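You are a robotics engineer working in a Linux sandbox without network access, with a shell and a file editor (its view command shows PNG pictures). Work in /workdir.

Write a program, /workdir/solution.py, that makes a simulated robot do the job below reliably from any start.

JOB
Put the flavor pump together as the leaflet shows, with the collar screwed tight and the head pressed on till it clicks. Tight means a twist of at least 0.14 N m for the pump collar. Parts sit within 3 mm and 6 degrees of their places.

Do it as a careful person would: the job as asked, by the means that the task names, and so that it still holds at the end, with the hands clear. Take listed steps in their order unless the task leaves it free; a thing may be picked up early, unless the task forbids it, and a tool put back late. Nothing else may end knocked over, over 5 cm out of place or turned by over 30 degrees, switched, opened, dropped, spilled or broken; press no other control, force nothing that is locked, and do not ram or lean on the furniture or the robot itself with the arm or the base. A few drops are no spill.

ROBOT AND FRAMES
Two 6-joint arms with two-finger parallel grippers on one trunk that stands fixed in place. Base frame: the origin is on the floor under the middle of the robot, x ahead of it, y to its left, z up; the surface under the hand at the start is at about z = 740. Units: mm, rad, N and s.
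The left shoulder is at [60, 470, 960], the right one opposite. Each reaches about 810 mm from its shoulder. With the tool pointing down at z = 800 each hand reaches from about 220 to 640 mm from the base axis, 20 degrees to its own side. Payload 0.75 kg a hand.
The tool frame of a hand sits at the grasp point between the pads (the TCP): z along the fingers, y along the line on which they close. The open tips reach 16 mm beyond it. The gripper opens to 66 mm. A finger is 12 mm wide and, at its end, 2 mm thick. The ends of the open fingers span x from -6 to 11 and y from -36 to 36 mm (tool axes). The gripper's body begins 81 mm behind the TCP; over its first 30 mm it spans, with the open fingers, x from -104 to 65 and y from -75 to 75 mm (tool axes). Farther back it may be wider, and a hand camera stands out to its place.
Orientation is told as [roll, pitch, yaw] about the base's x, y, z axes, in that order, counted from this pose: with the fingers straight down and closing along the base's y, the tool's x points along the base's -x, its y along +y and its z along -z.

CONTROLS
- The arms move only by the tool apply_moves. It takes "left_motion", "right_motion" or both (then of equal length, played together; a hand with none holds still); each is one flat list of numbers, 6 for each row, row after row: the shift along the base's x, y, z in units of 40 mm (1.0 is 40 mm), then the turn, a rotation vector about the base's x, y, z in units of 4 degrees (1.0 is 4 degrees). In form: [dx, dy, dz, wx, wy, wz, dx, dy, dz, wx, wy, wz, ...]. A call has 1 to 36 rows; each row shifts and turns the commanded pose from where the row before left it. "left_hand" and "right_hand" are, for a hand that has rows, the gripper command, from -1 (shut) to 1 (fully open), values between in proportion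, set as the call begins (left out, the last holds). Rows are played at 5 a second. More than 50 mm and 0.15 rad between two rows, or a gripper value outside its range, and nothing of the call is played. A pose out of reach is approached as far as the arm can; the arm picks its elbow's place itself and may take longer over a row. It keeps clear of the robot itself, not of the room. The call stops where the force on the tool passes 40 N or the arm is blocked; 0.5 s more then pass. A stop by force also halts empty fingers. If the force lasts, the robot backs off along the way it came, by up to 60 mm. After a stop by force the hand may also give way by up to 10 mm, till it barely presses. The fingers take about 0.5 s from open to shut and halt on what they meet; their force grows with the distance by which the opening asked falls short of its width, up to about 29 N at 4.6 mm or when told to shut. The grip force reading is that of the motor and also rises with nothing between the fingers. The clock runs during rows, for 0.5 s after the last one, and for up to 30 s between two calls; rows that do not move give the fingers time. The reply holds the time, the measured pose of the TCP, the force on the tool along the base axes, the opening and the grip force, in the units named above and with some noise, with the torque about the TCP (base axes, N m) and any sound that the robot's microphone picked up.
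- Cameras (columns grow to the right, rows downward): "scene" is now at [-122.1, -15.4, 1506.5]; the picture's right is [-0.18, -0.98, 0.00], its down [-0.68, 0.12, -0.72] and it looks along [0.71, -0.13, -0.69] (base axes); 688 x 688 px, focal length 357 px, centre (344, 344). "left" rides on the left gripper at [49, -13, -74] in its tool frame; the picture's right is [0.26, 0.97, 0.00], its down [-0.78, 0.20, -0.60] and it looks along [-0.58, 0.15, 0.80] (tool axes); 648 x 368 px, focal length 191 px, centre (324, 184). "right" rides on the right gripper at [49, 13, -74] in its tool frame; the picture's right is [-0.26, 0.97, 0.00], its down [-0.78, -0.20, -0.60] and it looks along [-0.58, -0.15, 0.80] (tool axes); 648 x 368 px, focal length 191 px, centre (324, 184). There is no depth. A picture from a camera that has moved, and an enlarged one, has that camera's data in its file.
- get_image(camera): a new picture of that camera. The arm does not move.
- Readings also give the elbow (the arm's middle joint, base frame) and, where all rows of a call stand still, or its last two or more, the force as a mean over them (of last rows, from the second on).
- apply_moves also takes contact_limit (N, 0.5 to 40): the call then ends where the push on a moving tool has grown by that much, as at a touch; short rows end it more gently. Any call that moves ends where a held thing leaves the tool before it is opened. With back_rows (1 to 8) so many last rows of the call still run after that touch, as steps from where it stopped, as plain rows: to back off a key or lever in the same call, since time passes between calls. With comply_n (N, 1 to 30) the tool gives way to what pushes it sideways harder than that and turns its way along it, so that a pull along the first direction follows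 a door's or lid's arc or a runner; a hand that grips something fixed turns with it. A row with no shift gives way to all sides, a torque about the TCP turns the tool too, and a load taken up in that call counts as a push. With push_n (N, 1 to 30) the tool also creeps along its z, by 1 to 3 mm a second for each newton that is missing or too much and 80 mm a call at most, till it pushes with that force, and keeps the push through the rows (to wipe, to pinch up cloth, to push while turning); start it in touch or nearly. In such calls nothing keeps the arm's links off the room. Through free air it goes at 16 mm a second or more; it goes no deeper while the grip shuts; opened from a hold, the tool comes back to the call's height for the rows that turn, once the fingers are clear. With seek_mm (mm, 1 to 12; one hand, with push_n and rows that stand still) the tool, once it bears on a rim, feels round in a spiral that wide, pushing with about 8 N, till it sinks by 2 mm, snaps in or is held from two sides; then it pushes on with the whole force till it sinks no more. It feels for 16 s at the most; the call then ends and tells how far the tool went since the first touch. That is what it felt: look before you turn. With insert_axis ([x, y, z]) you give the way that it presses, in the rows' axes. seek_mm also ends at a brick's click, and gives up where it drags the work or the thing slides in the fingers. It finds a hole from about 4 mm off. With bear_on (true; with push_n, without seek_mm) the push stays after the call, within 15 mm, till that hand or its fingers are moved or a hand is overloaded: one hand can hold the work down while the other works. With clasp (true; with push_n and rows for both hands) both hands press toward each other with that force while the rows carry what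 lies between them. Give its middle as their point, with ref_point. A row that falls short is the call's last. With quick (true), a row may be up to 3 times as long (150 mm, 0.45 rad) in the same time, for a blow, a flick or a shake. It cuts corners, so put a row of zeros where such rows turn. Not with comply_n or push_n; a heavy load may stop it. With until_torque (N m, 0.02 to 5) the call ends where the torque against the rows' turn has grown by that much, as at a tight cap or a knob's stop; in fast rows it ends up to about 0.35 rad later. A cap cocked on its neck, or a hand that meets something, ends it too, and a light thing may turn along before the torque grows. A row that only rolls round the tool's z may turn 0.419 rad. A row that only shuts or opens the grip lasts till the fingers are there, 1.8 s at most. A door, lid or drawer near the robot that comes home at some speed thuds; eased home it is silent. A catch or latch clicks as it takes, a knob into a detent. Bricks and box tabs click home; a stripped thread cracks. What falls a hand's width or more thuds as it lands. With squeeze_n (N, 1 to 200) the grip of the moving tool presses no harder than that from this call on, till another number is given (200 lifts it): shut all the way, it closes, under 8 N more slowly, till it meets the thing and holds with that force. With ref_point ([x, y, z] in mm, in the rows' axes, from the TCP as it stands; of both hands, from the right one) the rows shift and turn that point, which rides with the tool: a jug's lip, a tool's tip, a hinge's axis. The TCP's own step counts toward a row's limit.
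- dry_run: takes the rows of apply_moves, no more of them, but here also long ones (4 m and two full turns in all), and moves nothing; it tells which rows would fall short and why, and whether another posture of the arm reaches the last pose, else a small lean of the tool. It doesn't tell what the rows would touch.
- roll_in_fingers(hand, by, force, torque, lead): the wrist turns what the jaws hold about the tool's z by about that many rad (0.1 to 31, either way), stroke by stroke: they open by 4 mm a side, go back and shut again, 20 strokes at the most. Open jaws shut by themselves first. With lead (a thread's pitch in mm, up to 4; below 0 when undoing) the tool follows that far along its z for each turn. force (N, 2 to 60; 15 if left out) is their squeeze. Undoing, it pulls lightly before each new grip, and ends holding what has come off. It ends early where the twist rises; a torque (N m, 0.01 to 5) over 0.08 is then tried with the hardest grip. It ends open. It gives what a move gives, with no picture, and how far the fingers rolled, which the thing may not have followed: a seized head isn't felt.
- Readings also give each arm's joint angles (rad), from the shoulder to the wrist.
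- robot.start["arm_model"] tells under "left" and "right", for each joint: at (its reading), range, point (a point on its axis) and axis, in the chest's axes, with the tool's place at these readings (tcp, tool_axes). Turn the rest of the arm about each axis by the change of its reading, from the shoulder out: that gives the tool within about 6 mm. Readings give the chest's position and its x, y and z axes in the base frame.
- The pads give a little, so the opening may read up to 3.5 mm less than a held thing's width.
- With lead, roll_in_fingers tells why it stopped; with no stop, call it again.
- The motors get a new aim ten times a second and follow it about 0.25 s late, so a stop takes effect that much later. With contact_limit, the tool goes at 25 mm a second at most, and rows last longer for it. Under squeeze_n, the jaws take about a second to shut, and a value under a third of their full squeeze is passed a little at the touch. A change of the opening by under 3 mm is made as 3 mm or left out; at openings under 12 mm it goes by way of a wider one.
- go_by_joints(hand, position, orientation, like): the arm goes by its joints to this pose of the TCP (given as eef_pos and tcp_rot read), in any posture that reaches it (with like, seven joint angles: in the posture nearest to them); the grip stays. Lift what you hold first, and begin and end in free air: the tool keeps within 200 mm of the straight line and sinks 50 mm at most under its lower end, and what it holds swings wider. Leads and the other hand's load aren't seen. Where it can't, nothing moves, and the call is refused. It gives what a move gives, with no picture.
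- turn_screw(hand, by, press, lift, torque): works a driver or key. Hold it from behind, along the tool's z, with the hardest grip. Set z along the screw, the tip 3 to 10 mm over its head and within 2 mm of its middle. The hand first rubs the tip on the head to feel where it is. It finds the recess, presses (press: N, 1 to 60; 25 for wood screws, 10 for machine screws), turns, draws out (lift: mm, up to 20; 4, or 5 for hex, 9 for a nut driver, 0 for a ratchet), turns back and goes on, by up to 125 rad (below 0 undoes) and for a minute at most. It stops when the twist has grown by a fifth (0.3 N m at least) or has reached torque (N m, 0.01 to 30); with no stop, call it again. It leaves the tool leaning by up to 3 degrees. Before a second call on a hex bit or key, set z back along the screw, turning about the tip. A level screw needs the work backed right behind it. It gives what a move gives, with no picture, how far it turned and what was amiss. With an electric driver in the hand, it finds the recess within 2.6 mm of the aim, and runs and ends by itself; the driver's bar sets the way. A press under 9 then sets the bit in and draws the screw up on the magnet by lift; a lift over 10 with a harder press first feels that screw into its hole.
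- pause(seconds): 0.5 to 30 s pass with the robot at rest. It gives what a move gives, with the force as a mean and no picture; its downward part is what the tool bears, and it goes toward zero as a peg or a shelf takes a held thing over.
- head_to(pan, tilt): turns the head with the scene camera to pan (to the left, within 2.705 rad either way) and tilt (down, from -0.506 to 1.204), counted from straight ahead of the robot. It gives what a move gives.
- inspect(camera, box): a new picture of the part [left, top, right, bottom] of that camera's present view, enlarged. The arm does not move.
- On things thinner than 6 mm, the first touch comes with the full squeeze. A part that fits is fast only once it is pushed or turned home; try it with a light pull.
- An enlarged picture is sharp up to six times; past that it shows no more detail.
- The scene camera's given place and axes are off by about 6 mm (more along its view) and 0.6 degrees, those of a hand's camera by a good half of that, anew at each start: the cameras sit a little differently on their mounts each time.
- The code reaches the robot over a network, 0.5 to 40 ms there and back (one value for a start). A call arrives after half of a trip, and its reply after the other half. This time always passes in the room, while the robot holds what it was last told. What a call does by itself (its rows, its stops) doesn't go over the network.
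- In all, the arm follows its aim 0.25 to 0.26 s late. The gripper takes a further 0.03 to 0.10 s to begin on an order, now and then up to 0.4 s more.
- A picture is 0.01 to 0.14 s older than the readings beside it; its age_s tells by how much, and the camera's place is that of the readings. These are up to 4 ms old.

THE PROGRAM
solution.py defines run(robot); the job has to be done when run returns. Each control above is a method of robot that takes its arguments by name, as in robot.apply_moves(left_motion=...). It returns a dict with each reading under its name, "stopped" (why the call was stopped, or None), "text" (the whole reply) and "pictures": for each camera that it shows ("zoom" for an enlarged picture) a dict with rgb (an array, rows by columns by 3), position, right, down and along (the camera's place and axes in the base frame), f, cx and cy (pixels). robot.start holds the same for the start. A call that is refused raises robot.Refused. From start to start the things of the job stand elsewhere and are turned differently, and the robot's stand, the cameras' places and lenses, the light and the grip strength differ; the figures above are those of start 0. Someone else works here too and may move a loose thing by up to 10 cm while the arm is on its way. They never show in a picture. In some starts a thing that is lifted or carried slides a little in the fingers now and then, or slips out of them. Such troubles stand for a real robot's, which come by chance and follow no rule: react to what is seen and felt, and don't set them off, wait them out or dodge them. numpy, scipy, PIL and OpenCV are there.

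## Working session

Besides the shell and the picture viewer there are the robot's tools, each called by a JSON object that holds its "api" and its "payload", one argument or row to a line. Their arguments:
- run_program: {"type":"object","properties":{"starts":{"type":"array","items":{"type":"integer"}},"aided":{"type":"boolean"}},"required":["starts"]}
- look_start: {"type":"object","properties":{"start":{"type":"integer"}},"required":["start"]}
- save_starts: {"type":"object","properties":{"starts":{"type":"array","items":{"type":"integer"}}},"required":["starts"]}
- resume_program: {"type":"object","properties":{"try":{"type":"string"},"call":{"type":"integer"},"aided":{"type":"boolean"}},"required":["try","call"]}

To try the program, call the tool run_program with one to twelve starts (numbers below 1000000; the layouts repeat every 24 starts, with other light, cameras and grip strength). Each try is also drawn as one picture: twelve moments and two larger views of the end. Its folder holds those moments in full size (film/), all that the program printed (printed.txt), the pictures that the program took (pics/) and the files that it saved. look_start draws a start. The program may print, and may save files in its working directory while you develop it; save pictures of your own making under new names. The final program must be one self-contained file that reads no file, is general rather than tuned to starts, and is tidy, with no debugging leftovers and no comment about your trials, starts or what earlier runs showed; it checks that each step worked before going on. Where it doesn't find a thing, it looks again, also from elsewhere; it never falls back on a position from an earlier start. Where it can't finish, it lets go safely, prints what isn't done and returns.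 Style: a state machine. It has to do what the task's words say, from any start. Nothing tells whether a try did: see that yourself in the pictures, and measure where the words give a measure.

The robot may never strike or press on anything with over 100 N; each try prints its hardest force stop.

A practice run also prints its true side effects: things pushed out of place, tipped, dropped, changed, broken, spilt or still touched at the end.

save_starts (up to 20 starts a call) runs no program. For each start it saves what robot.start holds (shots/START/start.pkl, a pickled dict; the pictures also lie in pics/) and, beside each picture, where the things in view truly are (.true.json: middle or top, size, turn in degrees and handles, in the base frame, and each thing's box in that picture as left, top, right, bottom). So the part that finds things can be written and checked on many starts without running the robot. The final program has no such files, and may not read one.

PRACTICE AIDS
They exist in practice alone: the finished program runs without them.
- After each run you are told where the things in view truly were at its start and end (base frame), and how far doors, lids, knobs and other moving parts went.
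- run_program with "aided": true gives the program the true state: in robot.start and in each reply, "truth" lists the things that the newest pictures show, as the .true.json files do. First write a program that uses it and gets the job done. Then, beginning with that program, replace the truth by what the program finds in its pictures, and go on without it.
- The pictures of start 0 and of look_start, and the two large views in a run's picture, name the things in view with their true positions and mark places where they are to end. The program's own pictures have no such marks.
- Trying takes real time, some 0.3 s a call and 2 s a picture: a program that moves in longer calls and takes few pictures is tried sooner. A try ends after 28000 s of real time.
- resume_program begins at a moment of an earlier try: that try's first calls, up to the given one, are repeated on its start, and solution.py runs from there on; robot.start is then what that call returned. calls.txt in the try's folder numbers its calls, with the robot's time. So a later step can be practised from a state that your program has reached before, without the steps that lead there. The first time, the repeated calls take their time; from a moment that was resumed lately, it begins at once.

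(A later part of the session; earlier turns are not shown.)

```bash
cd /workdir/dev; cat cell.py
```

```text
WORK_X = (230, 745)
WORK_YS = ((-470, -150), (-160, 100), (90, 380))
STAND_VIEWS = ((0.0, 0.38, 60, 925), (0.7, 0.52, 70, 925), (-0.6, 0.56, 80, 925), (0.1, 0.7, 150, 935))


class Cell:
    """The robot with its cameras and what it knows of the things."""

    def __init__(self, robot):
        self.link = Link(robot)
        self.arms = [Arm(self.link, "left"), Arm(self.link, "right")]
        self.cameras = {arm: HandCamera(self.link, arm) for arm in self.arms}
        self.scene = SceneCamera(self.link)
        self.stand = Thing("stand", STAND, GREY, symmetry=2 * np.pi)
        self.block = Thing("drying block", BLOCK, BROWN, symmetry=np.pi)
        standing, fallen = ["standing"], ["fallen"]
        self.collar = Thing("collar", COLLAR, BLACK, [Grip(22, 45, 4), Grip(17, 45, 9, use=fallen)])
        self.head = Thing("head", HEAD, BLACK, [Grip(24, 34, 4), Grip(5, 27.4, 12.5, use=["tipping"])], 2 * np.pi)
        self.ring = Thing("dose ring", RING, RED, [Grip(8, 22, 12, low=True)], reversible=True)
        self.jar = Thing("jar", JAR, CLEAR, [Grip(100, 36, 8, risk=25), Grip(55, 56, 4, use=fallen),
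                                             Grip(24, 56, 4, use=fallen, risk=8)], np.pi / 2, 0.3)
        self.cup = Thing("cup", CUP, STEEL, [Grip(40, 46, 4, squeeze=10), Grip(26, 43.5, 6, squeeze=10, use=fallen)],
                         likeness=0.47)
        self.barrel = Thing("barrel", BARREL, WHITE, [Grip(106.5, 25, 11), Grip(55, 25, 9, use=fallen)], likeness=0.35)
        self.ball = Thing("ball", BALL, STEEL, [Grip(6, 12, 14.5, low=True, steepest=30)], likeness=0.3)
        self.spring = Thing("spring", SPRING, STEEL, [Grip(30, 17.6, 6, use=standing),
                                                      Grip(28, 17.6, 12, low=True, use=fallen)],
                            likeness=0.2, reversible=True)
        self.plunger = Thing("plunger", PLUNGER, WHITE, [Grip(52, 10, 5, use=standing), Grip(64, 10, 5, use=standing),
                                                         Grip(50, 10, 13.5, low=True, use=fallen)])
        self.things = [self.stand, self.block, self.collar, self.head, self.ring, self.jar, self.cup,
                       self.barrel, self.ball, self.spring, self.plunger]
        self.wells = {self.barrel: pose([-70, 0, 6]), self.spring: pose([-20, 0, 22]),
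                      self.plunger: pose([25, 0, 23]), self.ball: pose([70, 0, 30])}
        for part in self.wells:
            part.base = self.block

    def other(self, arm):
        return self.arms[1 - self.arms.index(arm)]

    def load(self, arm):
        return next((thing for thing in self.things if thing.holder is arm), None)

    def held(self):
        return next((thing for thing in self.things if thing.holder), None)

    def loose(self):
        return [thing for thing in self.things if thing.base is None and thing.holder is None]

    def riders(self, base):
        return [thing for thing in self.things if thing.base is base]

    def obstacles(self, *without):
        return [(t.shape, t.pose) for t in self.things if t.pose is not None and t.holder is None and t not in without]

    def note(self, thing, place):
        """Takes down a thing's pose; what sits on it goes along."""
        for rider in self.riders(thing):
            self.note(rider, place @ (self.wells[rider] if thing is self.block else inv(thing.pose) @ rider.pose))
        thing.pose = place

    # Moving about

    def bulk(self, arm):
        """Points of a hand and of what it holds, in the tool's frame."""
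        part = self.load(arm)
        return np.vstack([hand_points(arm.gap()), *([apply(part.pose, part.shape.skin)] if part else [])])

    def room(self, arm, tool):
        return clearance(apply(tool, self.bulk(arm)), self.obstacles()).min()

    def travel(self, arm, tool):
        goal, obstacles = arm.solve(tool), self.obstacles() + [(HAND, self.other(arm).tool())]
        path = None if goal is None else route(arm, goal, self.bulk(arm), obstacles)
        if path is None:
            raise Setback(f"the {arm.side} arm found no free way")
        if not arm.follow(path):
            raise Setback(f"the {arm.side} arm was stopped")

    def lifted(self, arm, tool, room):
        """The pose tool, raised as far as it takes to give the hand that much room."""
        return next((t for t in (shifted(tool, UP * up) for up in range(0, 150, 6)) if self.room(arm, t) >= room), tool)

    def rest(self, *arms):
        for arm in arms:
            side = np.sign(arm.kin.shoulder[1])
            tool = pose([370, 400 * side, 1030], tool_axes(-0.2 * side, 0.25))
            if np.linalg.norm(arm.tool()[:3, 3] - tool[:3, 3]) > 50:
                self.travel(arm, tool)

    def station(self, arm, options, obstacles):
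        """Takes an empty hand to the best of some (cost, tool pose) and opens it; False if none will do."""
        rated, points = [(np.inf, None)], hand_points(66)
        for cost, tool in options:
            room = clearance(apply(tool, points), self.obstacles() + obstacles).min()
            cost += 0.3 * strain(arm, arm.solve(tool)) + (max(40 - room, 0) / 8) ** 2
            rated.append((cost if room > 18 else np.inf, tool))
        cost, tool = min(rated, key=lambda option: option[0])
        if np.isfinite(cost) and not alike(arm.tool(), tool, 25, 0.15):
            self.travel(arm, tool)
        if np.isfinite(cost) and arm.gap() < 60:
            arm.grip(66)
        return np.isfinite(cost)

    def eye_at(self, arm, eye, axes):
        return pose(eye - axes @ self.cameras[arm].mount[:3, 3], axes)

    def watch(self, arm, target, busy):
        """Sets a hand up to look at the point target from the side, across the other hand's pose busy."""
        options = []
        for swing, distance in product(np.radians([0, -15, 15, -30, 30, -45, 45]), (190, 220, 250, 290)):
            heading = heading_to(arm, target) + swing
            across = np.cos(heading - np.arctan2(busy[1, 2], busy[0, 2]))
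            eye = target - distance * (about(2, heading) @ about(1, 0.52))[:, 0]
            options.append((distance / 60 + 6 * across ** 2, self.eye_at(arm, eye, tool_axes(heading, 0.6))))
        return self.station(arm, options, [(HAND, shifted(busy, UP * up)) for up in (0, 60)])

    def peer(self, arm, target):
        """Sets a hand's camera straight over the point target, to look down past the fingers."""
        camera, options = self.cameras[arm], []
        fingers = np.vstack(Fingers(66).spread(FINGER_POINTS)) - camera.mount[:3, 3]
        tilts, rolls = np.arange(0.4, 1.2, 0.15), np.arange(-3, 3.1, 0.25)
        for swing, tilt, roll, height in product((-0.4, 0, 0.4), tilts, rolls, (135, 160)):
            axes = tool_axes(heading_to(arm, target) + swing, tilt) @ about(2, roll)
            tool = self.eye_at(arm, target + UP * height, axes)
            if np.hypot(*(fingers @ axes.T)[:, :2].T).min() > 12 and camera.takes_in(tool, target):
                options.append((tilt, tool))
        return self.station(arm, options, [(HAND, self.other(arm).tool())])

    def circle(self, arm, target, swing):
        """Sets a hand up, too high to touch a lost part, to look down at the point target from the bearing swing."""
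        options = []
        for share, tilt, distance in product((1, 0.7, 0.4, 0.1), (0.3, 0.45, 0.6, 0.75), (260, 300, 340)):
            heading = heading_to(arm, target) + swing * share
            tool = self.eye_at(arm, target - distance * tool_axes(heading, tilt + 0.22)[:, 2], tool_axes(heading, tilt))
            if tool[2, 3] > TABLE + 190:
                options.append((distance / 60 - 6 * share + 4 * abs(tilt - 0.6), tool))
        return self.station(arm, options, [(HAND, self.other(arm).tool())])

    def overlook(self, arm, tool, target):
        """Takes a hand to near the pose tool, drawn back or leaning less till the point target is well in view."""
        camera, options = self.cameras[arm], []
        back = -unit((tool @ camera.mount)[:3, 2] * [1, 1, 0])
        for away, up, nod in product((0, 35, 70, 105), (25, 50, 80), (0, 0.15, 0.3, 0.45)):
            drawn = shifted(tool, back * away + UP * up) @ pose(np.zeros(3), about(1, nod))
            if camera.takes_in(drawn, target):
                options.append((abs(away - 30) / 30 + up / 30 + nod / 0.15, drawn))
        return self.station(arm, options, [(HAND, self.other(arm).tool())])

    # Looking

    def shoot(self, arm, points, margin=1.15):
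        """A picture from a hand, with what the other hand hides masked out."""
        for a in self.arms:
            a.park()
        picture = self.cameras[arm].shoot(points, margin)
        picture.arm, picture.tools = arm, {a: a.tool() for a in self.arms}
        other = self.other(arm)
        frame = inv(picture.pose) @ picture.tools[other]
        if frame[2, 3] > 70:
            Fingers(other.gap()).block(picture, frame, 2.5)
        return picture

    def scene_views(self):
        """The table from the scene camera, with the arms out of the way."""
        self.rest(*self.arms)
        regions = [box(WORK_X, np.add(ys, (-70, 70)), (TABLE, TABLE + 60)) for ys in WORK_YS]
        return [Overview(self.scene.shoot(region, 1.0), WORK_X, ys) for region, ys in zip(regions, WORK_YS)]

    def hand_views(self):
        """The table once more, from the hands that are free."""
        views = []
        for arm in self.arms:
            side = np.sign(arm.kin.shoulder[1])
            for x, y in ((230, 90), (330, 300), (400, 80)) if self.load(arm) is None else ():
                self.travel(arm, pose([x, y * side, 1060], tool_axes(-0.3 * side, 0.1)))
                views.append(Overview(self.shoot(arm, None), (x + 20, x + 320), (y * side - 180, y * side + 180), 120))
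            self.rest(arm)
        return views

    def search(self, thing, views):
        """Looks all over the table for a thing that stands."""
        attitudes = thing.attitudes(np.eye(4), np.radians(5))
        rating, place = pick_out(views, thing, attitudes, self.obstacles(thing, *self.riders(thing)))
        RATINGS.append((thing.name, "search", rating))
        if rating > 1 and thing is self.block:
            place = max((place, place @ spun(np.pi)), key=lambda p: sum(
                confirm(views, part, p @ self.wells[part])[0] for part in self.riders(thing) if part.tint is WHITE))
        if rating > 1:
            SAY("  found", thing.name, rating, place[:3, 3], np.degrees(yaw_of(place))) if thing.pose is not None or thing.home is not None else None
            self.note(thing, place)
        return rating > 1

    def make_out(self, part, pictures, ray):
        """Finds a part near a ray, in any attitude, in some pictures from one hand; False if it isn't there.

        A part that has a pose already must show more plainly than one that is yet to be spotted.
        """
        radius, obstacles, found = part.shape.radius, self.obstacles(part), [(0.0, None)]
        known = [place for place in (part.home, part.pose) if place is not None]
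        least = min(part.likeness + (0.035 if part.pose is None else 0.085), 0.5)
        stretch = np.linspace(ray.at(20), ray.at(30 + radius), 4) * [1, 1, 0] + UP * (TABLE + 20)
        supports = [(thing.shape, thing.pose) for thing in (self.stand, self.block) if thing.pose is not None]
        levels = np.linspace(0, 33, int(130 / radius) + 1) if clearance(stretch, supports, 0).min() < 35 else [0]
        leaning = 1e-6 if part is self.ball else 0.12
        doubt = [4, 4, 4, leaning, leaning, 0.12 if part.symmetry else 1e-6]
        part.pivot = pose(part.shape.middle)
        for k, start in enumerate(known + sift(pictures, part, ray, levels)):
            part.pose = start
            for _ in range(2):
                part.pose, shares = self.refine(pictures, {part: doubt}, pictures[0].arm)[part]
            outlines = [picture.outline(part.shape, inv(picture.pose) @ part.pose)[1] for picture in pictures]
            counts = np.array([len(np.unique(np.round(pixels / 8), axis=0)) for pixels in outlines])
            fits = np.nansum(shares * counts) > least * counts.sum() and part.middle()[0] < WORK_X[1]
            if fits and (k < len(known) or not buried(part.skin(), obstacles)):
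                found.append((np.nansum((shares - 0.2) * counts), part.pose))
        part.pose = max(found, key=itemgetter(0))[1]
        DEV(self, part, pictures, ray, found)
        return part.pose is not None

    def look_round(self, part, ray, region):
        """Looks from several sides at the points region, for a part near a ray; False if it isn't there."""
        arm = min((a for a in self.arms if not self.load(a)), key=lambda a: np.linalg.norm(a.kin.shoulder - ray.point))
        self.rest(self.other(arm))
        pictures = []
        for swing in (-0.9, 0, 0.9):
            if self.circle(arm, region.mean(0), swing):
                if not any(alike(arm.tool(), picture.tools[arm], 25, 0.15) for picture in pictures):
                    pictures.append(self.shoot(arm, region, 1.0))
        return bool(pictures) and self.make_out(part, pictures, ray)

    def seek(self, part, views, earlier):
        """Looks wherever a lost part may have come to rest, and once more, closely, where it seems to be."""
        known = [t for t in self.things if t.pose is not None and (t.grips or not earlier)]
        square = box((-1, 1), (-1, 1), (0,)) * (25 + part.shape.radius)
        for ray in suspects(views, earlier, part, known) + [Ray(apply(part.home, part.shape.middle))]:
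            if self.look_round(part, ray, np.vstack([ray.at(20) + square, ray.at(30 + part.shape.radius) + square])):
                near = np.vstack([part.skin() + corner for corner in box((-14, 14), (-14, 14), (0,))])
                if self.look_round(part, Ray(part.middle()), near):
                    return True
            part.pose = None
        return False

    def find(self, thing, views, earlier=()):
        """Seeks a thing that was lost, and else searches for it; the parts from the block are too slight for that."""
        if thing.home is not None and self.seek(thing, views, earlier):
            return True
        return thing not in self.wells and self.search(thing, views)

    def survey(self, things, needed):
        """Checks that the things are where they were, and else looks for them; for those needed, also from the hands.

        Returns the needed things that are missing.
        """
        views = self.scene_views()
        missing = [thing for thing in things if thing.pose is None or confirm(views, thing, thing.pose)[0] < 1]
        RATINGS.extend((thing.name, "confirm", confirm(views, thing, thing.pose)[0]) for thing in things if thing.pose is not None)
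        for thing in missing:
            thing.lose()
        missing = [thing for thing in missing if not self.find(thing, views, thing.seen) and thing in needed]
        for thing in self.things:
            if thing.pose is not None and thing.holder is None:
                thing.seen = [view.picture.tone for view in views]
        views = self.hand_views() if missing else []
        return [thing for thing in missing if not self.find(thing, views)]

    def frames(self, picture, view, things, poses):
        """The poses of things, held or not, in the frame of a picture's camera."""
        for thing, place in zip(things, poses):
            if thing.holder is None:
                yield view @ place
            elif thing.holder is picture.arm:
                yield inv(self.cameras[picture.arm].mount) @ place
            else:
                yield view @ picture.tools[thing.holder] @ place

    def refine(self, pictures, spreads, lead, guesses=()):
        """Fits things to pictures, in the frame of the arm lead. spreads: each thing's doubt round its pivot.

        guesses: further places to start the first thing from. Returns for each thing its fitted pose and how well
        its outline fits each picture.
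        """
        things = list(spreads)
        rest = [t for t in self.things if t.pose is not None and t not in things and not t.shape.clear]
        moved = [np.linalg.norm((p.tools[lead] - pictures[-1].tools[lead])[:3, 3]) if p.arm is lead else 200
                 for p in pictures]
        doubts = [np.repeat([0.25 + distance / 160, 0.0015 + distance / 6e4], 3) for distance in moved]
        spread = np.concatenate(list(spreads.values()) + doubts)
        fixed = [list(zip([t.shape for t in rest], self.frames(p, inv(p.pose), rest, [t.pose for t in rest])))
                 for p in pictures]

        def poses(x):
            return [t.pose @ t.pivot @ nudge(x[6 * k:6 * k + 6]) @ inv(t.pivot) for k, t in enumerate(things)]

        def sightings(x):
            found, places = [], poses(x)
            for k, picture in enumerate(pictures, len(things)):
                frames = list(self.frames(picture, inv(picture.pose @ nudge(x[6 * k:6 * k + 6])), things, places))
                for thing, frame in zip(things, frames):
                    screens = [(t.shape, f) for t, f in zip(things, frames) if t is not thing and not t.shape.clear]
                    found.append((picture, thing.shape, frame, screens + fixed[k - len(things)]))
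            return found

        def merit(result):
            return np.nan_to_num(result[2]).sum() - 0.002 * np.sum((result[0] / spread) ** 2)

        starts = [np.pad(guess, (0, len(spread) - 6)) for guess in [np.zeros(6), *guesses]]
        starts = starts[:1] + [catch(sightings, spread, start) for start in starts]
        x, _, shares = max((fit(sightings, spread, start, (5, 3, 2, 1.3, 1.0)) for start in starts), key=merit)
        SHOW(things, sightings(x), shares, x)
        return dict(zip(things, zip(poses(x), shares.reshape(len(pictures), len(things)).T)))

    def study(self, thing, arm, doubt, earlier=()):
        """Takes the pose of a thing at rest from a new picture and earlier ones of the same hand."""
        picture = self.shoot(arm, thing.skin(), 1.2 + 2.5 * doubt / thing.shape.radius)
        thing.pivot = pose(thing.shape.middle, thing.pose[:3, :3].T)
        spread = [doubt, doubt, 2, 0.01, 0.01, 0.06 if thing.period(thing.pose) else 1e-6]
        place, shares = self.refine([*earlier, picture], {thing: spread}, arm)[thing]
        if not shares[-1] > thing.likeness:
            thing.lose()
            raise Setback(f"the {thing.name} isn't where it was")
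        axes = about(2, yaw_of(place @ inv(thing.pose))) @ thing.pose[:3, :3]
        self.note(thing, pose(apply(place, thing.shape.middle) - axes @ thing.shape.middle, axes))
        return picture

    def in_barrel(self, part):
        """Looks down the barrel for the ball or the spring, whose steel stands out from its white."""
        barrel, mouth = self.barrel, UP * 110
        for arm in sorted(self.arms, key=lambda a: np.linalg.norm(a.kin.shoulder - barrel.pose[:3, 3])):
            self.rest(self.other(arm))
            if self.peer(arm, apply(barrel.pose, mouth)):
                break
        picture = self.shoot(arm, apply(barrel.pose, mouth + box((-22, 22), (-22, 22), (0,))))
        barrel.pivot = pose(mouth)
        place, shares = self.refine([picture], {barrel: [3, 3, 1.5, 0.01, 0.01, 1e-6]}, arm)[barrel]

        def brightness(rings):
            points = np.vstack([BALL.solids[0].rim(radius, z, 0.3 * radius)[0] for radius, z in rings])
            return picture.sample(picture.pixels(apply(inv(picture.pose) @ place, points))[None])[0, :, 0]

        rings = [(1, 44), (2.5, 44), (4, 44)] if part is self.ball else [(8, 60), (8, 70), (8, 80), (8, 88)]
        steel = np.mean(np.abs(brightness(rings) - np.median(brightness([(15, 97)]))) > 0.23)
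        SAY("  steel", steel)
        return shares[0] > barrel.likeness and steel > 0.3

    def calibrate(self):
        """Finds how the cameras sit and how the joints' readings are off, from views of the stand."""
        views, first, stand = [], self.stand.pose, self.stand.pose
        for arm in self.arms:
            camera, pictures = self.cameras[arm], []
            for swing, tilt, back, height in STAND_VIEWS:
                axes = tool_axes(heading_to(arm, first[:3, 3]) + swing, tilt)
                tools = [pose([*first[:2, 3] - distance * unit(axes[:2, 2]), height], axes)
                         for distance in range(back, back + 150, 10)]
                self.travel(arm, next((t for t in tools if strain(arm, arm.solve(t)) < 12), tools[-1]))
                pictures.append(camera.shoot(mask=False))
            self.rest(arm)
            camera.find_mount(pictures)
            for picture in pictures:
                tool, covariance, share = resect(picture, arm.tool(picture.joints), camera.mount, stand)
                RATINGS.append(("stand", "resect", share))
                if share > self.stand.likeness:
                    views.append((arm, picture.joints, inv(stand) @ tool, covariance))
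                    stand, misses = find_offsets(self.arms, views, stand)
        scene = self.scene_views()
        rating, seen = confirm(scene, self.stand, first)
        SAY("  calibrated", len(views), misses if views else None, stand[:2, 3] - first[:2, 3], rating)
        if len(views) < 7 or misses.max() > 3.5 or rating < 1:
            raise Setback("the views of the stand don't agree")
        self.scene.pose = stand @ inv(seen) @ self.scene.pose
        x = fit(lambda x: [(view.picture, STAND, inv(self.scene.pose @ nudge(x)) @ stand) for view in scene],
                [6, 6, 12, 0.008, 0.008, 0.008])[0]
        self.scene.pose, self.stand.pose = self.scene.pose @ nudge(x), stand

    # Handling

    def approach(self, part, arm, local):
        """Brings the open hand over a part, looking on the way. local: the tool's pose in the part's frame."""
        self.rest(self.other(arm))
        tool = part.pose @ local
        over = part.skin()[:, 2].max() + 20 - tool[2, 3]
        foot = np.append(part.middle()[:2], part.skin()[:, 2].min())
        if not self.overlook(arm, shifted(tool, UP * over), foot):
            raise Setback(f"the {arm.side} hand can't look at the {part.name}")
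        if part.base is self.block:
            self.study(self.block, arm, 6)
        picture = self.study(part, arm, 1.5 if part.base is self.block else 6)
        above = shifted(part.pose @ local, UP * over - unit(tool[:3, 2] * [1, 1, 0]) * 10)
        self.travel(arm, self.lifted(arm, above, 6))
        self.study(part, arm, 2, [picture])
        return over

    def take(self, plan):
        """Closes the fingers on a part, without lifting it."""
        part, arm, grip, point = plan.part, plan.arm, plan.grip, plan.grip.point
        over = self.approach(part, arm, plan.take)
        tool = part.pose @ plan.take
        arm.grip(grip.opening)
        arm.settle(shifted(tool, UP * over), point, 1.5, 4)
        arm.slide(shifted(tool, UP * 8), contact_limit=12)
        arm.settle(shifted(tool, UP * 8), point, 0.7, 3)
        arm.sink(shifted(tool, UP * (-6 if grip.low else 1)), point, steer=20, force=3.5)
        if arm.miss(tool, point)[2] < -6:
            raise Setback(f"the fingers didn't get down round the {part.name}")
        gap = arm.grip(0, squeeze_n=grip.squeeze)
        SAY("  gripped", arm.miss(tool, point)[:3], gap)
        if gap > grip.width + 2.5:
            arm.grip(grip.opening)
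            arm.settle(shifted(arm.tool(), part.pose[:3, 2] * 2.5), point, 0.7, 1.0)
            gap = arm.grip(0, squeeze_n=grip.squeeze)
            SAY("  regripped", arm.miss(tool, point)[:3], gap)
        if not -4.5 < gap - grip.width < 2.5:
            raise Setback(f"the fingers missed the {part.name}")
        held = inv(arm.tool()) @ tool @ inv(plan.leave)
        held[1, 3] -= apply(held, UP * grip.height)[1]
        part.holder, part.grip, part.base, part.home, part.pose = arm, grip, None, part.pose, held

    def holds(self, part):
        return part.holder.gap() > part.grip.width - 7

    def in_hand(self, part, wide):
        """The doubt about a held part's pose, and poses to try: it may slide and turn between the pads."""
        if not self.holds(part):
            raise Setback(f"the {part.name} has slipped out of the fingers")
        part.pivot = pose(UP * part.grip.height, about(2, np.arctan2(-part.pose[1, 0], part.pose[1, 1])))
        if not wide or part is self.ball:
            return [1.5, 0.4, 1.5, 0.01, 0.04, 0.025], []
        outward = np.sign((part.pose @ part.pivot)[2, 0]) * part.grip.width
        guesses = [(share * outward, 0, z, 0, 0, 0) for share in (0, 0.2, 0.4) for z in (0, -7, -14) if share or z]
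        guesses += [(0, 0, z, 0, b, 0) for z in (0, -9) for b in (-0.3, -0.15, 0.15, 0.3)]
        return [4, 0.5, 6, 0.012, 0.12, 0.05], guesses + [(0, 0, 0, 0, 0, c) for c in (-0.07, 0.07) if part.symmetry]

    def let_go(self, arm, opening):
        part = self.load(arm)
        if part:
            part.pose, part.holder = part.place(), None
        arm.grip(opening)
        arm.slide(shifted(arm.tool(), UP * 25 - arm.tool()[:3, 2] * 20))

    def lower(self, arm):
        """Lowers what a hand holds till it touches, and lets go."""
        part = self.load(arm)
        arm.sink(shifted(arm.tool(), UP * (TABLE - 5 - part.skin()[:, 2].min())), force=3.5)
        self.let_go(arm, part.grip.opening)

    def suit(self, part, goal):
        """Picks, among a held part's like turns, the one that its arm leaves best at goal; returns the cost."""
        arm = part.holder
        turns = np.arange(0, 2 * np.pi - 1e-6, part.symmetry or np.radians(10))
        costs = [hold_cost(arm, part.grip, goal @ inv(part.pose @ spun(a)), self.obstacles()) for a in turns]
        part.pose = part.pose @ spun(turns[np.argmin(costs)])
        return min(costs)

    def parking(self, part):
        """The pose on the table in which a held part is best left, standing if it can be."""
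        spots = free_spots(part, self.obstacles(), True)
        costs = [self.suit(part, spot) + 10 * (not stands(spot)) for spot in spots]
        if not np.isfinite(costs).any():
            raise Setback(f"there is no place to put the {part.name} down")
        return spots[np.argmin(costs)]
```

```bash
cd /workdir/dev; cat vis.py; cat build.py; cat xdev.py
```

```text
import cv2


def unit(vectors):
    return vectors / np.maximum(np.linalg.norm(vectors, axis=-1, keepdims=True), 1e-9)


def nudge(x):
    """Small rigid motion: three shifts and a rotation vector."""
    return pose(x[:3], turn(x[3:6]))


class Loft:
    """Body swept along z. Its section is a core rectangle grown by the profile's radius."""

    def __init__(self, profile, rims=(), core=(0, 0), at=(0, 0, 0), axes=None, sides=True):
        self.profile = np.array(profile, float)
        self.rims = [self.profile[i] for i in rims]
        self.core = np.array(core, float)
        self.frame = pose(at, axes)
        self.sides = sides

    def holds(self, points, margin):
        p = apply(inv(self.frame), points)
        radius, z = self.profile.T
        out = np.maximum(np.abs(p[..., :2]) - self.core, 0)
        return ((p[..., 2] > z[0] + margin) & (p[..., 2] < z[-1] - margin)
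                & (np.hypot(out[..., 0], out[..., 1]) < np.interp(p[..., 2], z, radius) - margin))

    def distance(self, points):
        p = apply(inv(self.frame), points)
        radius, z = self.profile.T
        out = np.maximum(np.abs(p[..., :2]) - self.core, 0)
        beside = np.hypot(out[..., 0], out[..., 1]) - np.interp(p[..., 2], z, radius)
        beyond = np.maximum(z[0] - p[..., 2], p[..., 2] - z[-1])
        return np.hypot(np.maximum(beside, 0), np.maximum(beyond, 0)) + np.minimum(np.maximum(beside, beyond), 0)

    def skin(self, step):
        radius, z = self.profile.T
        levels = np.linspace(z[0], z[-1], int((z[-1] - z[0]) / step) + 2)
        return apply(self.frame, np.vstack([self.rim(np.interp(h, z, radius), h, step)[0] for h in levels]))

    def rim(self, radius, z, step):
        count = 4 * int(np.ceil(max(np.pi * radius / 2 / step, 2)))
        a = (np.arange(count) + 0.5) * 2 * np.pi / count
        out = np.column_stack([np.cos(a), np.sin(a)])
        points, normals = [out * radius + np.sign(out) * self.core], [out]
        for k in (0, 1):
            count = int(2 * self.core[1 - k] / step)
            run = ((np.arange(count) + 0.5) / max(count, 1) * 2 - 1) * self.core[1 - k]
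            for s in (-1, 1):
                out = np.tile(np.eye(2)[k] * s, (count, 1))
                points.append(out * (self.core[k] + radius) + np.outer(run, np.eye(2)[1 - k]))
                normals.append(out)
        points, normals = np.vstack(points), np.vstack(normals)
        return (np.column_stack([points, np.full(len(points), z)]),
                np.column_stack([-normals[:, 1], normals[:, 0], np.zeros(len(points))]))

    def flanks(self, eye, step):
        for (r0, z0), (r1, z1) in zip(self.profile[:-1], self.profile[1:]):
            count = int(np.hypot(r1 - r0, z1 - z0) / step + 0.5)
            if z1 - z0 < 0.2 or not count:
                continue
            t = (np.arange(count) + 0.5) / count
            for corner in {(sx * self.core[0], sy * self.core[1]) for sx in (-1, 1) for sy in (-1, 1)}:
                d = eye[:2] - corner
                cosine = (r0 + (r1 - r0) / (z1 - z0) * (eye[2] - z0)) / max(np.hypot(*d), 1e-6)
                for s in (-1, 1) if abs(cosine) < 1 else ():
                    a = np.arctan2(d[1], d[0]) + s * np.arccos(cosine)
                    out = np.array([np.cos(a), np.sin(a)])
                    if (out * corner >= 0).all():
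                        way = np.append(out * (r1 - r0), z1 - z0)
                        yield (np.append(corner + out * r0, z0) + np.outer(t, way),
                               np.tile(way / np.linalg.norm(way), (count, 1)))

    def edges(self, eye, step):
        found = [self.rim(r, z, step) for r, z in self.rims]
        if self.sides:
            found += self.flanks(apply(inv(self.frame), eye), step)
        return [(apply(self.frame, p), t @ self.frame[:3, :3].T) for p, t in found]


class Sphere(Loft):
    def __init__(self, radius):
        a = np.linspace(0, np.pi, 9)
        super().__init__(np.column_stack([np.sin(a), 1 - np.cos(a)]) * radius)
        self.radius = radius

    def edges(self, eye, step):
        way = eye - UP * self.radius
        axes = np.linalg.svd(way[None])[2][[1, 2, 0]].T
        points, tangents = self.rim(self.radius * (1 + 0.5 * self.radius ** 2 / (way @ way)), 0, step)
        return [(points @ axes.T + UP * self.radius, tangents @ axes.T)]


class Shape:
    """Solids less hollows. A clear shape hides nothing else, and its linings show through it."""

    def __init__(self, solids, hollows=(), clear=False, linings=()):
        self.solids, self.hollows, self.clear, self.linings = solids, hollows, clear, linings
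        self.skin = np.vstack([solid.skin(8) for solid in solids])
        self.middle = (self.skin.min(0) + self.skin.max(0)) / 2
        self.radius = np.linalg.norm(self.skin - self.middle, axis=1).max()
        spots = np.random.default_rng(0).uniform(self.skin.min(0), self.skin.max(0), (2000, 3))
        self.inside = spots[self.distance(spots) < -2][:20]

    def distance(self, points):
        return np.min([solid.distance(points) for solid in self.solids], axis=0)

    def holds(self, points, margin=0.0):
        inside = np.any([s.holds(points, margin) for s in self.solids], axis=0)
        for hollow in self.hollows:
            inside &= ~hollow.holds(points, -margin - 0.01)
        return inside

    def hides(self, points, eye, margin=0.25):
        ways = eye - points
        lengths = np.linalg.norm(ways, axis=1)[:, None]
        steps = np.minimum(np.cumsum(np.linspace(0.7, 6.0, 70)), lengths) / lengths
        return self.holds(points[:, None] + steps[..., None] * ways[:, None], margin).any(1)

    def edges(self, eye, step):
        found = [e for loft in [*self.solids, *self.hollows] for e in loft.edges(eye, step)]
        points, tangents = np.vstack([p for p, _ in found]), np.vstack([t for _, t in found])
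        seen = ~self.hides(points, eye)
        found = [(points[seen], tangents[seen]), *(e for loft in self.linings for e in loft.edges(eye, step))]
        return np.vstack([p for p, _ in found]), np.vstack([t for _, t in found])


class Picture:
    """A camera's picture. tone: its log brightness and colours. blocked: the pixels that the hands hide."""

    def __init__(self, data):
        self.rgb = data["rgb"]
        self.f, self.centre = data["f"], np.array([data["cx"], data["cy"]]) - 0.5
        u, _, vt = np.linalg.svd(np.array([data["right"], data["down"], data["along"]]).T)
        self.pose = pose(data["position"], u @ vt)
        self.size = np.array(self.rgb.shape[1::-1])
        self.blocked = np.zeros(self.rgb.shape[:2], np.uint8)
        r, g, b = np.moveaxis(np.log(self.rgb.astype(np.float32) + 25), 2, 0)
        self.tone = cv2.GaussianBlur(np.dstack([(r + g + b) / 3, r - g, g - b]), (0, 0), 0.8)
        self.maps = {}

    def pixels(self, points):
        """Pixels of points given in the camera's frame."""
        return self.centre + self.f * points[..., :2] / np.maximum(points[..., 2:], 1.0)

    def hull(self, points):
        return cv2.convexHull(np.clip(self.pixels(points), -3e4, 3e4).astype(np.int32))

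    def sample(self, pixels):
        pixels = pixels.astype(np.float32)
        return cv2.remap(self.tone, pixels[..., 0], pixels[..., 1], cv2.INTER_LINEAR, borderMode=cv2.BORDER_REPLICATE)

    def contour(self, shape, frame, spacing=6.0):
        """Edge points of a shape at frame in the camera, with their pixels and normals."""
        eye = inv(frame)[:3, 3]
        points, tangents = shape.edges(eye, spacing * max(np.linalg.norm(eye), 60) / self.f)
        seen = apply(frame, points)
        pixels = self.pixels(seen)
        run = self.pixels(apply(frame, points + 0.05 * tangents)) - pixels
        keep = (seen[:, 2] > 15) & (np.linalg.norm(run, axis=1) * seen[:, 2] > 0.01 * self.f)
        return points[keep], pixels[keep], unit(run[keep]) @ [[0, 1], [-1, 0]]

    def outline(self, shape, frame, screens=()):
        """The part of the contour that is in the picture and that neither mask nor screens hide."""
        points, pixels, normals = self.contour(shape, frame)
        seen = apply(frame, points)
        keep = (pixels > 3).all(1) & (pixels < self.size - 4).all(1)
        index = np.round(pixels[keep]).astype(int)
        keep[keep] = self.blocked[index[:, 1], index[:, 0]] == 0
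        for screen, place in screens:
            middle, ways = apply(place, screen.middle), unit(seen)
            near = keep & (np.linalg.norm(middle - ways * (ways @ middle)[:, None], axis=1) < screen.radius)
            if near.any():
                keep[near] = ~screen.hides(apply(inv(place), seen[near]), inv(place)[:3, 3])
        return points[keep], pixels[keep], normals[keep]

    def steps_across(self, pixels, normals, reach):
        """Edges on each point's normal: their offsets and their weights from 0 to 1."""
        offsets = np.arange(-reach - 2, reach + 3, dtype=float)
        line = pixels[:, None] + offsets[:, None] * normals[:, None]
        along = normals @ [[0, 1], [-1, 0]]
        strips = [self.sample(line + k * along[:, None]) for k in (-2.5, -1.2, 0, 1.2, 2.5)]
        profile = np.mean(strips, axis=0)
        across = np.linalg.norm(profile[:, 2:] - profile[:, :-2], axis=2) / 2
        askew = np.linalg.norm(strips[4] - strips[0], axis=2)[:, 2:-2] / 5
        low, mid, high = across[:, :-2], across[:, 1:-1], across[:, 2:]
        peak = (mid > low) & (mid >= high)
        shift = np.where(peak, 0.5 * (low - high) / np.minimum(low - 2 * mid + high, -1e-9), 0)
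        return offsets[2:-2] + shift, peak * mid ** 2 / (mid ** 2 + 0.012 ** 2 + 8 * askew ** 2)

    def edge_maps(self, blur):
        """How much each pixel looks like an edge, from 0 to 255, for twelve directions of the normal."""
        if blur in self.maps:
            return self.maps[blur]
        tone = cv2.GaussianBlur(self.tone, (0, 0), 0.6 * blur)
        gx, gy = (cv2.Sobel(tone, cv2.CV_32F, *d) / 8 for d in ((1, 0), (0, 1)))
        xx, xy, yy = (gx * gx).sum(2), (gx * gy).sum(2), (gy * gy).sum(2)
        maps = self.maps[blur] = []
        for a in np.arange(12) * np.pi / 12:
            c, s = np.float32(np.cos(a)), np.float32(np.sin(a))
            across = c * c * xx + 2 * c * s * xy + s * s * yy
            m = across / (across + 10 * (xx + yy - across) + (0.008 / blur) ** 2)
            maps.append(cv2.convertScaleAbs(cv2.GaussianBlur(m, (0, 0), 0.7 * blur), alpha=255))
        return maps


def directions(normals):
    return np.round(np.arctan2(normals[:, 1], normals[:, 0]) * 12 / np.pi).astype(int) % 12


def sweep(picture, outlines, reach, blur=1.5):
    """Slides outlines over a picture: (score, index of the outline, shift) of each, best first."""
    maps = [np.pad(m, reach + 1, constant_values=25) for m in picture.edge_maps(blur)]
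    found, n = [], 2 * reach + 1
    for index, (pixels, normals) in enumerate(outlines):
        if len(pixels) < 8:
            continue
        total = np.zeros((n, n), np.float32)
        for (u, v), k in zip(np.round(pixels).astype(int) + 1, directions(normals)):
            total += maps[k][v:v + n, u:u + n]
        v, u = np.unravel_index(total.argmax(), total.shape)
        found.append((total[v, u] / (255 * len(pixels)), index, np.array([u - reach, v - reach], float)))
    return sorted(found, key=lambda f: -f[0])


def linearise(sightings, spread, z):
    """For each sighting: its picture, outline and how the outline's pixels move with z."""
    moved = [sightings((z + 1e-3 * e) * spread) for e in np.eye(len(z))]
    for k, (picture, shape, frame, *screens) in enumerate(sightings(z * spread)):
        points, pixels, normals = picture.outline(shape, frame, *screens)
        slopes = np.stack([picture.pixels(apply(m[k][2], points)) - pixels for m in moved], axis=2) / 1e-3
        scale = picture.f / max(apply(frame, points)[:, 2].mean(), 20) if len(points) else 1.0
        yield picture, pixels, normals, slopes, scale


def catch(sightings, spread, start):
    """A better start for fit: each outline is slid over its picture as far as the prior allows."""
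    seen = []
    for picture, pixels, normals, slopes, scale in linearise(sightings, spread, start / spread):
        if len(pixels) >= 12:
            slope = slopes.mean(0)
            reach = int(np.clip(2.5 * np.linalg.norm(slope, axis=1).max(), 3, 110))
            _, _, shift = sweep(picture, [(pixels, normals)], reach, float(np.clip(np.round(0.4 * scale), 1, 4)))[0]
            seen.append((slope / (0.5 * scale + 1), shift / (0.5 * scale + 1)))
    z, weights = np.zeros(len(spread)), np.ones(len(seen))
    for _ in range(5 if seen else 0):
        info = np.eye(len(z)) + sum(w * s.T @ s for w, (s, _) in zip(weights, seen))
        z = np.linalg.solve(info, sum(w * s.T @ d for w, (s, d) in zip(weights, seen)))
        weights = [1 / (1 + np.sum((s @ z - d) ** 2) / 2) for s, d in seen]
    return start + z * spread


def fit(sightings, spread, start=None, widths=(5, 3, 2, 1.2, 0.8)):
    """Moves outlines onto the pictures' edges.

    sightings(x) lists (picture, shape, frame in the camera, screens if any) for parameters x, whose
    prior is a zero-mean Gaussian of the given spread. Returns x, its information matrix and, for each
    sighting, the share of its outline that found an edge (NaN where too little of it is in view).
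    """
    spread = np.asarray(spread, float)
    z = np.zeros(len(spread)) if start is None else start / spread
    for width in widths:
        blocks = [(np.einsum("ik,ikj->ij", normals, slopes), *picture.steps_across(pixels, normals, int(3 * width + 2)))
                  if len(pixels) >= 8 else None
                  for picture, pixels, normals, slopes, _ in linearise(sightings, spread, z)]
        step = np.zeros(len(z))
        for _ in range(6):
            info, pull, shares = np.eye(len(z)), -z.copy(), []
            for block in blocks:
                if block is None:
                    shares.append(np.nan)
                    continue
                slopes, offsets, weights = block
                near = weights * np.exp(-0.5 * ((offsets - (slopes @ step)[:, None]) / width) ** 2)
                shares.append(near.max(1).mean())
                near = near / (near.sum(1, keepdims=True) + 0.15) / (4 * width ** 2)
                info += (slopes.T * near.sum(1)) @ slopes
                pull += slopes.T @ (near * offsets).sum(1)
            step = np.linalg.solve(info, pull)
        z = z + step
    return z * spread, info / np.outer(spread, spread), np.array(shares)


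class Fingers:
    """The straight edges by which the fingers show in their own hand's camera."""

    LINES = [((3.6, 0.1, 16.3), (-1.0, -0.1, 15.9), 4),
             ((-2.7, 0.1, 14.0), (-22.5, 5.65, -40.3), 24),
             ((7.05, 1.94, 17.3), (13.8, 15.0, -14.4), 20)]
    HULLS = [[(5, 0, 17), (-2.5, 0, 16.5), (5, 2, 17), (-26, 6, -47), (-22, 24, -47), (17, 6, -37), (17, 23, -37)],
             [(x, y, z) for x, z in ((16, -36), (22, -41), (26, -50), (22, -58), (17, -70), (-29, -57), (-26, -47))
              for y in (6.5, 28.5)]]

    def __init__(self, gap):
        self.gap = gap

    def spread(self, points):
        points = np.asarray(points, float) + [0, self.gap / 2, 0]
        return points, points * [1, -1, 1]

    def edges(self, eye, step):
        runs = [p for a, b, count in self.LINES for p in self.spread(np.linspace(a, b, count))]
        return np.vstack(runs), np.vstack([np.gradient(p, axis=0) / np.linalg.norm(p[1] - p[0]) for p in runs])

    def block(self, picture, frame, margin=1.2):
        border = int(2 * margin * picture.f / np.linalg.norm(frame[:3, 3]) + 1)
        for hull in (picture.hull(apply(frame, points)) for corners in self.HULLS for points in self.spread(corners)):
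            cv2.fillConvexPoly(picture.blocked, hull, 1)
            cv2.polylines(picture.blocked, [hull], True, 1, border)
import sys,re
args=sys.argv[1:];final='--final' in args;args=[a for a in args if a!='--final']
parts='kin vis arm shapes eyes scan world cell job'.split()+args
TITLES=dict(kin='Poses and kinematics',vis='Outlines in pictures',arm='Moving an arm',shapes='The things\' shapes and colours',eyes='Cameras and calibration',scan='Searching the table',world='Things, grips and planning',cell='The robot at its table',job='The job')
head=open('/workdir/dev/head.py').read()
out=head.rstrip('\n')+'\n\n\n'
for p in parts:
    s=open('/workdir/dev/'+p+'.py').read()
    s=re.sub(r'^(import numpy as np|import cv2|from scipy.spatial.transform import Rotation)\n','',s,flags=re.M)
    if final: s=re.sub(r'^ *(SAY\(|SHOW\(|TRACE\.|RATINGS\.|STROKES\.|ENTER\(|PEER\(|DEV\().*\n','',s,flags=re.M)
    if p in TITLES: out+='# '+('---- '+TITLES[p]+' ').ljust(118,'-')+'\n\n'+('\n' if re.match(r'\s*(def|class) ',s) else '')
    out+=s.strip('\n')+'\n\n\n'
open('/workdir/solution.py','w').write(out.rstrip('\n')+'\n')
import pickle,time,os,traceback,resource
np.set_printoptions(precision=2,suppress=True,linewidth=160)
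RUNNAME=[None];LOGGED={};LOG=[];TRACE=[];RATINGS=[];STROKES=[];PLAYS=[];NCALL=[0];NSHOW=[0];LINES=[];TRUTH={};JOB=[None];TAG=['']
def SAY(*a):
    LINES.append(' '.join(str(round(float(v),2) if isinstance(v,(float,np.floating)) else v) for v in a))
    open('say.txt','a').write(LINES[-1]+'\n')
_print=print
def print(*a): SAY('!!',*a);_print(*a)
def keep(tag,pic,**kw):
    LOG.append(dict(tag=tag,png=cv2.imencode('.png',pic.rgb)[1],f=pic.f,centre=pic.centre,pose=pic.pose,blocked=np.packbits(pic.blocked),**kw))
def overlay(pic,items,text=''):
    im=(255*(pic.rgb/255.)**0.7).astype(np.uint8);im[pic.blocked>0]=im[pic.blocked>0]*0.8+np.array([0,0,40])
    for k,it in enumerate(items):
        for u in pic.outline(*it)[1]: cv2.circle(im,tuple(int(round(v*8)) for v in u),7,[(0,255,0),(255,0,255),(0,200,255)][k%3],-1,cv2.LINE_AA,3)
    if pic.size[1]<400: im=im[::-1,::-1].copy()
    cv2.putText(im,text,(4,18),0,0.6,(255,255,0),2,cv2.LINE_AA);return im
def put(im,tag):
    os.makedirs('v',exist_ok=True);cv2.imwrite('v/%03d_%s.jpg'%(NSHOW[0],tag.replace(' ','_')),im[...,::-1]);NSHOW[0]+=1
def SHOW(things,sights,shares,x):
    tag=TAG[0]+' '+things[0].name.split()[-1];pics=[]
    for s in sights:
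        if s[0] not in pics: pics.append(s[0])
    for p in pics:
        if hasattr(p,'shown'): continue
        p.shown=1;idx=[i for i,s in enumerate(sights) if s[0] is p]
        keep(tag,p,n=NSHOW[0],frames=[sights[i][2] for i in idx],things=[t.name for t in things],call=NCALL[0])
        put(overlay(p,[sights[i][1:] for i in idx],'%d %s %s'%(NSHOW[0],tag,shares[idx])),tag)
    SAY('   ',NSHOW[0]-1,things[0].name.split()[-1],shares,*np.round(x[:6*len(things)].reshape(-1,6)*[1,1,1,57.3,57.3,57.3],1))
_mo=Cell.make_out
def _quiet(*a):
    global SHOW
    s=SHOW;SHOW=lambda *a:None
    try: return _mo(*a)
    finally: SHOW=s
Cell.make_out=_quiet
def DEV(c,part,pics,ray,found):
    point=ray.point
    f=sorted(found[1:],key=lambda f:-f[0]);seen=[]
    for m,p in f:
        k=(int(m),int(np.degrees(np.arccos(min(p[2,2],1)))),int(np.degrees(np.arctan2(p[1,2],p[0,2]))),int(np.degrees(np.arctan2(p[2,1],-p[2,0]))%90))
        if not any(abs(k[1]-s[1])+abs(k[2]-s[2])*(k[1]>8)<10 for s in seen): seen.append(k)
    SAY('  made out',NSHOW[0],part.name,point,None if part.pose is None else apply(part.pose,part.shape.middle),seen[:4]);tell(part)
    for p in pics: keep('seek',p,name=part.name,point=point,slope=ray.slope,truth=dict(TRUTH),n=NSHOW[0],call=NCALL[0],poses={t.name:t.pose for t in c.things},home=part.home)
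    put(np.hstack([overlay(p,[] if part.pose is None else [(part.shape,inv(p.pose)@part.pose)],'%d seek %s'%(NSHOW[0],part.name)) for p in pics]),'seek')
NAMES={'stand':'pump stand','drying block':'drying block','jar':'square pump jar','barrel':'pump barrel','ball':'valve ball','spring':'return spring','plunger':'pump plunger','collar':'pump collar','dose ring':'dose ring','cup':'dosing cup','head':'pump head'}
_call=Link.__call__
def _logged(self,control,**kw):
    NCALL[0]+=1
    r=_call(self,control,**kw);self.text=r.get('text','')
    for l in self.text.split('\n'):
        if l.startswith('heard'): SAY('  ',l,'call',NCALL[0])
    if r.get('pictures'):
        for t in r.get('truth',[]): TRUTH[t['name']]=dict(t,call=NCALL[0])
    return r
Link.__call__=_logged
_play=Arm.play
def _played(self,aims,**kw):
    ok=_play(self,aims,**kw)
    PLAYS.append(dict(n=NCALL[0],side=self.side,rows=len(aims),aim=self.aim.copy(),q=self.joints(),tool=self.tool(),text=self.link.text,force=self.reading('wrist_force'),torque=self.reading('torque'),gap=self.gap(),t=self.link.readings['clock'],push=self.push(),kw=kw,trace=len(TRACE)))
    return ok
Arm.play=_played
_ov=Overview.__init__
def _kept(self,picture,*a):
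    _ov(self,picture,*a);keep('overview',picture,args=a,call=NCALL[0],truth=dict(TRUTH));LOGGED[id(picture.tone)]=(RUNNAME[0],NCALL[0],len(LOG)-1)
Overview.__init__=_kept
def dump(): pickle.dump(dict(log=LOG,trace=TRACE,plays=PLAYS,ratings=RATINGS,strokes=STROKES),open('log.pkl','wb'))
def tell(*things):
    for t in things:
        u=TRUTH.get(NAMES[t.name])
        if u: SAY('   truth',t.name,u['centre'],u['foot_top_z'],u['yaw'],u['tilt'],'@',u['call'])
def ENTER(job,state):
    c=job.cell;ix=lambda l,v:None if v is None else l.index(v)
    if TAG[0] in('check','screw') and JOB[0] is not None: tell(JOB[0])
    TAG[0]=state.name.lower();JOB[0]=job.step.part if job.steps else None
    SAY(state.name,JOB[0].name if JOB[0] else '','call',NCALL[0],'t',int(c.link.readings['clock']),'cpu',int(time.process_time()),'MB',resource.getrusage(0).ru_maxrss//1024)
    s=dict(n=NCALL[0],show=NSHOW[0],state=state.name,readings={k:v for k,v in c.link.readings.items() if k!='pictures'},arms=[{k:getattr(a,k) for k in('offsets','lag','sag','way','aim')} for a in c.arms],mounts=[c.cameras[a].mount for a in c.arms],
           things=[(t.pose,ix(c.arms,t.holder),ix(c.things,t.base),ix(list(t.grips),t.grip)) for t in c.things],homes=[(t.home,[LOGGED[id(v)] for v in t.seen]) for t in c.things],scene=c.scene.pose,left=len(job.steps),job={k:v for k,v in job.__dict__.items() if k not in('cell','steps','failed')})
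    os.makedirs('ck',exist_ok=True);pickle.dump(s,open('ck/%d.pkl'%NCALL[0],'wb'))
def restore(robot,run,n,live=True):
    s=pickle.load(open(f'/workdir/runs/{run}/ck/{n}.pkl','rb'));first=pickle.load(open(f'/workdir/runs/{run}/start.pkl','rb'))
    robot.start={**first,**s['readings'],**{k:v for k,v in robot.start.items() if k!='pictures'}}
    if live: pickle.dump(first,open('start.pkl','wb'))
    _a=Arm.anchor;Arm.anchor=lambda self:None;job=Job(robot);Arm.anchor=_a;c=job.cell;NCALL[0]=s['n'];NSHOW[0]=s['show']
    for a,d,m in zip(c.arms,s['arms'],s['mounts']):
        a.__dict__.update(d);c.cameras[a].mount=m
    at=lambda l,i:None if i is None else l[i]
    for t,(p,h,b,g) in zip(c.things,s['things']): t.pose,t.holder,t.base,t.grip=p,at(c.arms,h),at(c.things,b),at(t.grips,g)
    logs={};made={}
    def view(key):
        key=(key[0] or run,*key[1:])
        if key not in made:
            e=logs.setdefault(key[0],None) or logs.update({key[0]:pickle.load(open(f'/workdir/runs/{key[0]}/log.pkl','rb'))}) or logs[key[0]];e=e['log'][key[2]]
            v=made[key]=Picture(dict(rgb=cv2.imdecode(e['png'],1),f=e['f'],cx=e['centre'][0]+.5,cy=e['centre'][1]+.5,position=e['pose'][:3,3],right=e['pose'][:3,0],down=e['pose'][:3,1],along=e['pose'][:3,2])).tone;LOGGED[id(v)]=key
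        return made[key]
    for t,(h,seen) in zip(c.things,s.get('homes',[])): t.home,t.seen=h,[view(k) for k in seen]
    c.scene.pose=s['scene'];job.steps=job.steps[len(job.steps)-s['left']:];job.__dict__.update(s['job'])
    return job,State[s['state']]
RESUME=None
def run(robot):
    try:
        if RESUME: job,state=restore(robot,*RESUME)
        else:
            pickle.dump(dict(robot.start),open('start.pkl','wb'));job,state=Job(robot),State.CALIBRATE
        job.run(state)
    except Exception: SAY(traceback.format_exc());_print(traceback.format_exc()[-300:])
    finally: dump()
```

```bash
cd /workdir; ls runs | sed 's/_start.*//' | uniq -c | tr '\n' ' '; echo; sed -n 1,60p runs/040_start*/say.txt | head -70; df -h /workdir | tail -1
```

```text
      1 002       1 004       1 005       3 006       1 007       2 008       1 009       1 010       1 011       1 012       1 013       1 014       1 015       1 016       2 017       1 018       1 019       1 020       1 021       1 022       1 023       6 024       3 025      12 026       6 027      12 028      10 029       8 030       1 031      10 032      10 033       1 034       1 035      10 036      10 037       1 038       6 039      10 040       1 041       1 042      10 043      10 044 
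CALIBRATE jar call 2 t 1 cpu 0 MB 131
  calibrated 8 [0.61 0.39 0.28 0.28 0.4  0.47 0.39 0.35] [-1.1  18.22] 1.66
SURVEY jar call 28 t 71 cpu 5 MB 249
PICK jar call 31 t 71 cpu 9 MB 249
  plan jar left 7.89 50.0 100 
    0 jar [0.48] [-0.7  2.5  1.2  0.   0.1 15.5]
    1 jar [0.49 0.38] [ 0.2  0.  -0.1  0.   0.3  1. ]
  gripped [-0.55 -0.59 -1.43] 34.6
INSERT jar call 66 t 121 cpu 10 MB 249
    3 jar [0.56 0.45 0.61 0.65] [-1.   0.1  0.5  0.   0.1  0.2] [ 0.  -0.2 -0.4 -0.  -0.  -0.1]
    5 jar [0.58 0.56 0.61 0.64] [ 0.1 -0.2 -0.  -0.  -0.1 -0.7] [ 0.2 -0.1  0.1  0.   0.1  0.1]
  sunk 18.71 [-5.32  2.12] 8.01 34.6
CHECK jar call 93 t 156 cpu 13 MB 249
    7 jar [0.4  0.7  0.52 0.76] [-0.9 -1.1  1.9 -0.2  0.  -1.5] [-0.7 -0.7  1.3  0.1 -0.1  0. ]
  seated [-0.32 -0.57  0.65] [-0.33  0.14 -1.51]
   truth jar [519.0, -47.0, 800.0] [748.0, 853.0] -91.0 0 @ 100
SURVEY barrel call 100 t 163 cpu 14 MB 249
PICK barrel call 105 t 177 cpu 15 MB 249
  plan barrel right 4.33 45.0 106.5 
    8 block [0.84] [-1.3  3.5  0.9  0.1 -0.1 -0.4]
    9 barrel [0.64] [-0.4 -0.6  1.4  0.3 -0.2 -0. ]
    10 barrel [0.64 0.66] [-0.6 -0.2  0.   0.4 -0.2 -0. ]
  gripped [-0.65 -1.11 -1.64] 23.5
INSERT barrel call 136 t 216 cpu 16 MB 249
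    12 barrel [0.56  nan 0.58 0.33] [ 0.2 -0.  -0.  -0.2 -0.8 -0. ] [ 0.6  1.2 -3.1  0.3 -0.3 -0. ]
    14 barrel [0.61 0.54 0.45 0.32] [-0.3 -0.1  0.2 -0.4 -0.2 -0. ] [-0.1 -1.2  1.3  0.5  0.2  0. ]
  sunk 56.76 [-2.86 -2.64] 8.93 23.5
CHECK barrel call 197 t 286 cpu 19 MB 249
    16 barrel [0.47 0.72 0.52 0.79] [ 1.5  1.1  0.3  0.2 -0.3  0. ] [ 0.8  0.3  0.   0.2 -0.1  0.1]
  seated [0.95 0.93 0.29] [ 0.03 -0.18  0.  ]
   truth barrel [520.0, -47.0, 814.0] [759.0, 869.0] -92.0 0 @ 204
SURVEY ball call 204 t 293 cpu 20 MB 249
PICK ball call 209 t 307 cpu 21 MB 249
  plan ball right 3.4 15.0 6 
    17 block [0.86] [-0.2 -1.1  1.6 -0.1 -0.3 -0.1]
    18 ball [0.79] [ 0.5  0.1 -0.3  0.  -0.   0. ]
    19 ball [0.79 0.74] [ 0.   0.1  0.3  0.  -0.   0. ]
  gripped [-2.46 -0.42 -2.33] 10.3
INSERT ball call 241 t 343 cpu 22 MB 249
    21 ball [0.64 0.73  nan 0.73] [ 0.5  0.   0.5  0.  -0.   0. ] [-0.5 -1.3  0.4  0.1  0.  -0. ]
    23 ball [0.63 0.71  nan 0.71] [ 0.3 -0.  -0.3 -0.   0.  -0. ] [-0.2 -0.2  0.4 -0.   0.  -0. ]
  sunk 1.27 [0.28 0.47] 1.33 10.3
CHECK ball call 260 t 366 cpu 22 MB 249
    24 barrel [0.66] [ 1.8 -0.3  0.6 -0.1  0.5  0. ]
  steel 0.76
  seated [-0.  0.  0.] [0. 0. 0.]
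   truth ball [519.0, -49.0, 803.0] [793.0, 813.0] -41.0 41 @ 266
SURVEY spring call 266 t 379 cpu 23 MB 249
PICK spring call 271 t 388 cpu 24 MB 249
  plan spring right 4.92 50.0 30 
    25 block [0.92] [-0.7  0.4 -0.6 -0.  -0.3  0.3]
    26 spring [0.49] [ 1.1 -0.9 -1.7  0.5 -0.   0. ]
    27 spring [0.48 0.57] [ 0.5  0.3 -0.8  0.3 -0.3 -0. ]
  gripped [ 0.28 -0.76 -2.13] 15.9
INSERT spring call 291 t 417 cpu 25 MB 249
    29 spring [0.31 0.74 0.43 0.69] [ 0.3  0.2  4.4 -0.   6.1  0. ] [ 1.1 -0.5 -0.6 -0.  -0.1 -0. ]
    31 spring [0.3  0.6  0.45 0.62] [-0.9 -0.1 -0.  -0.1 -3.5 -0. ] [-0.   0.1 -0.3 -0.1  0.   0. ]
  sunk 15.59 [-0.13 -0.23] 1.74 15.9
CHECK spring call 331 t 472 cpu 27 MB 249
    32 barrel [0.63] [ 0.2 -0.8  1.5  0.7 -0.2 -0. ]
/dev/vda        252G   16G   67G  19% /
```

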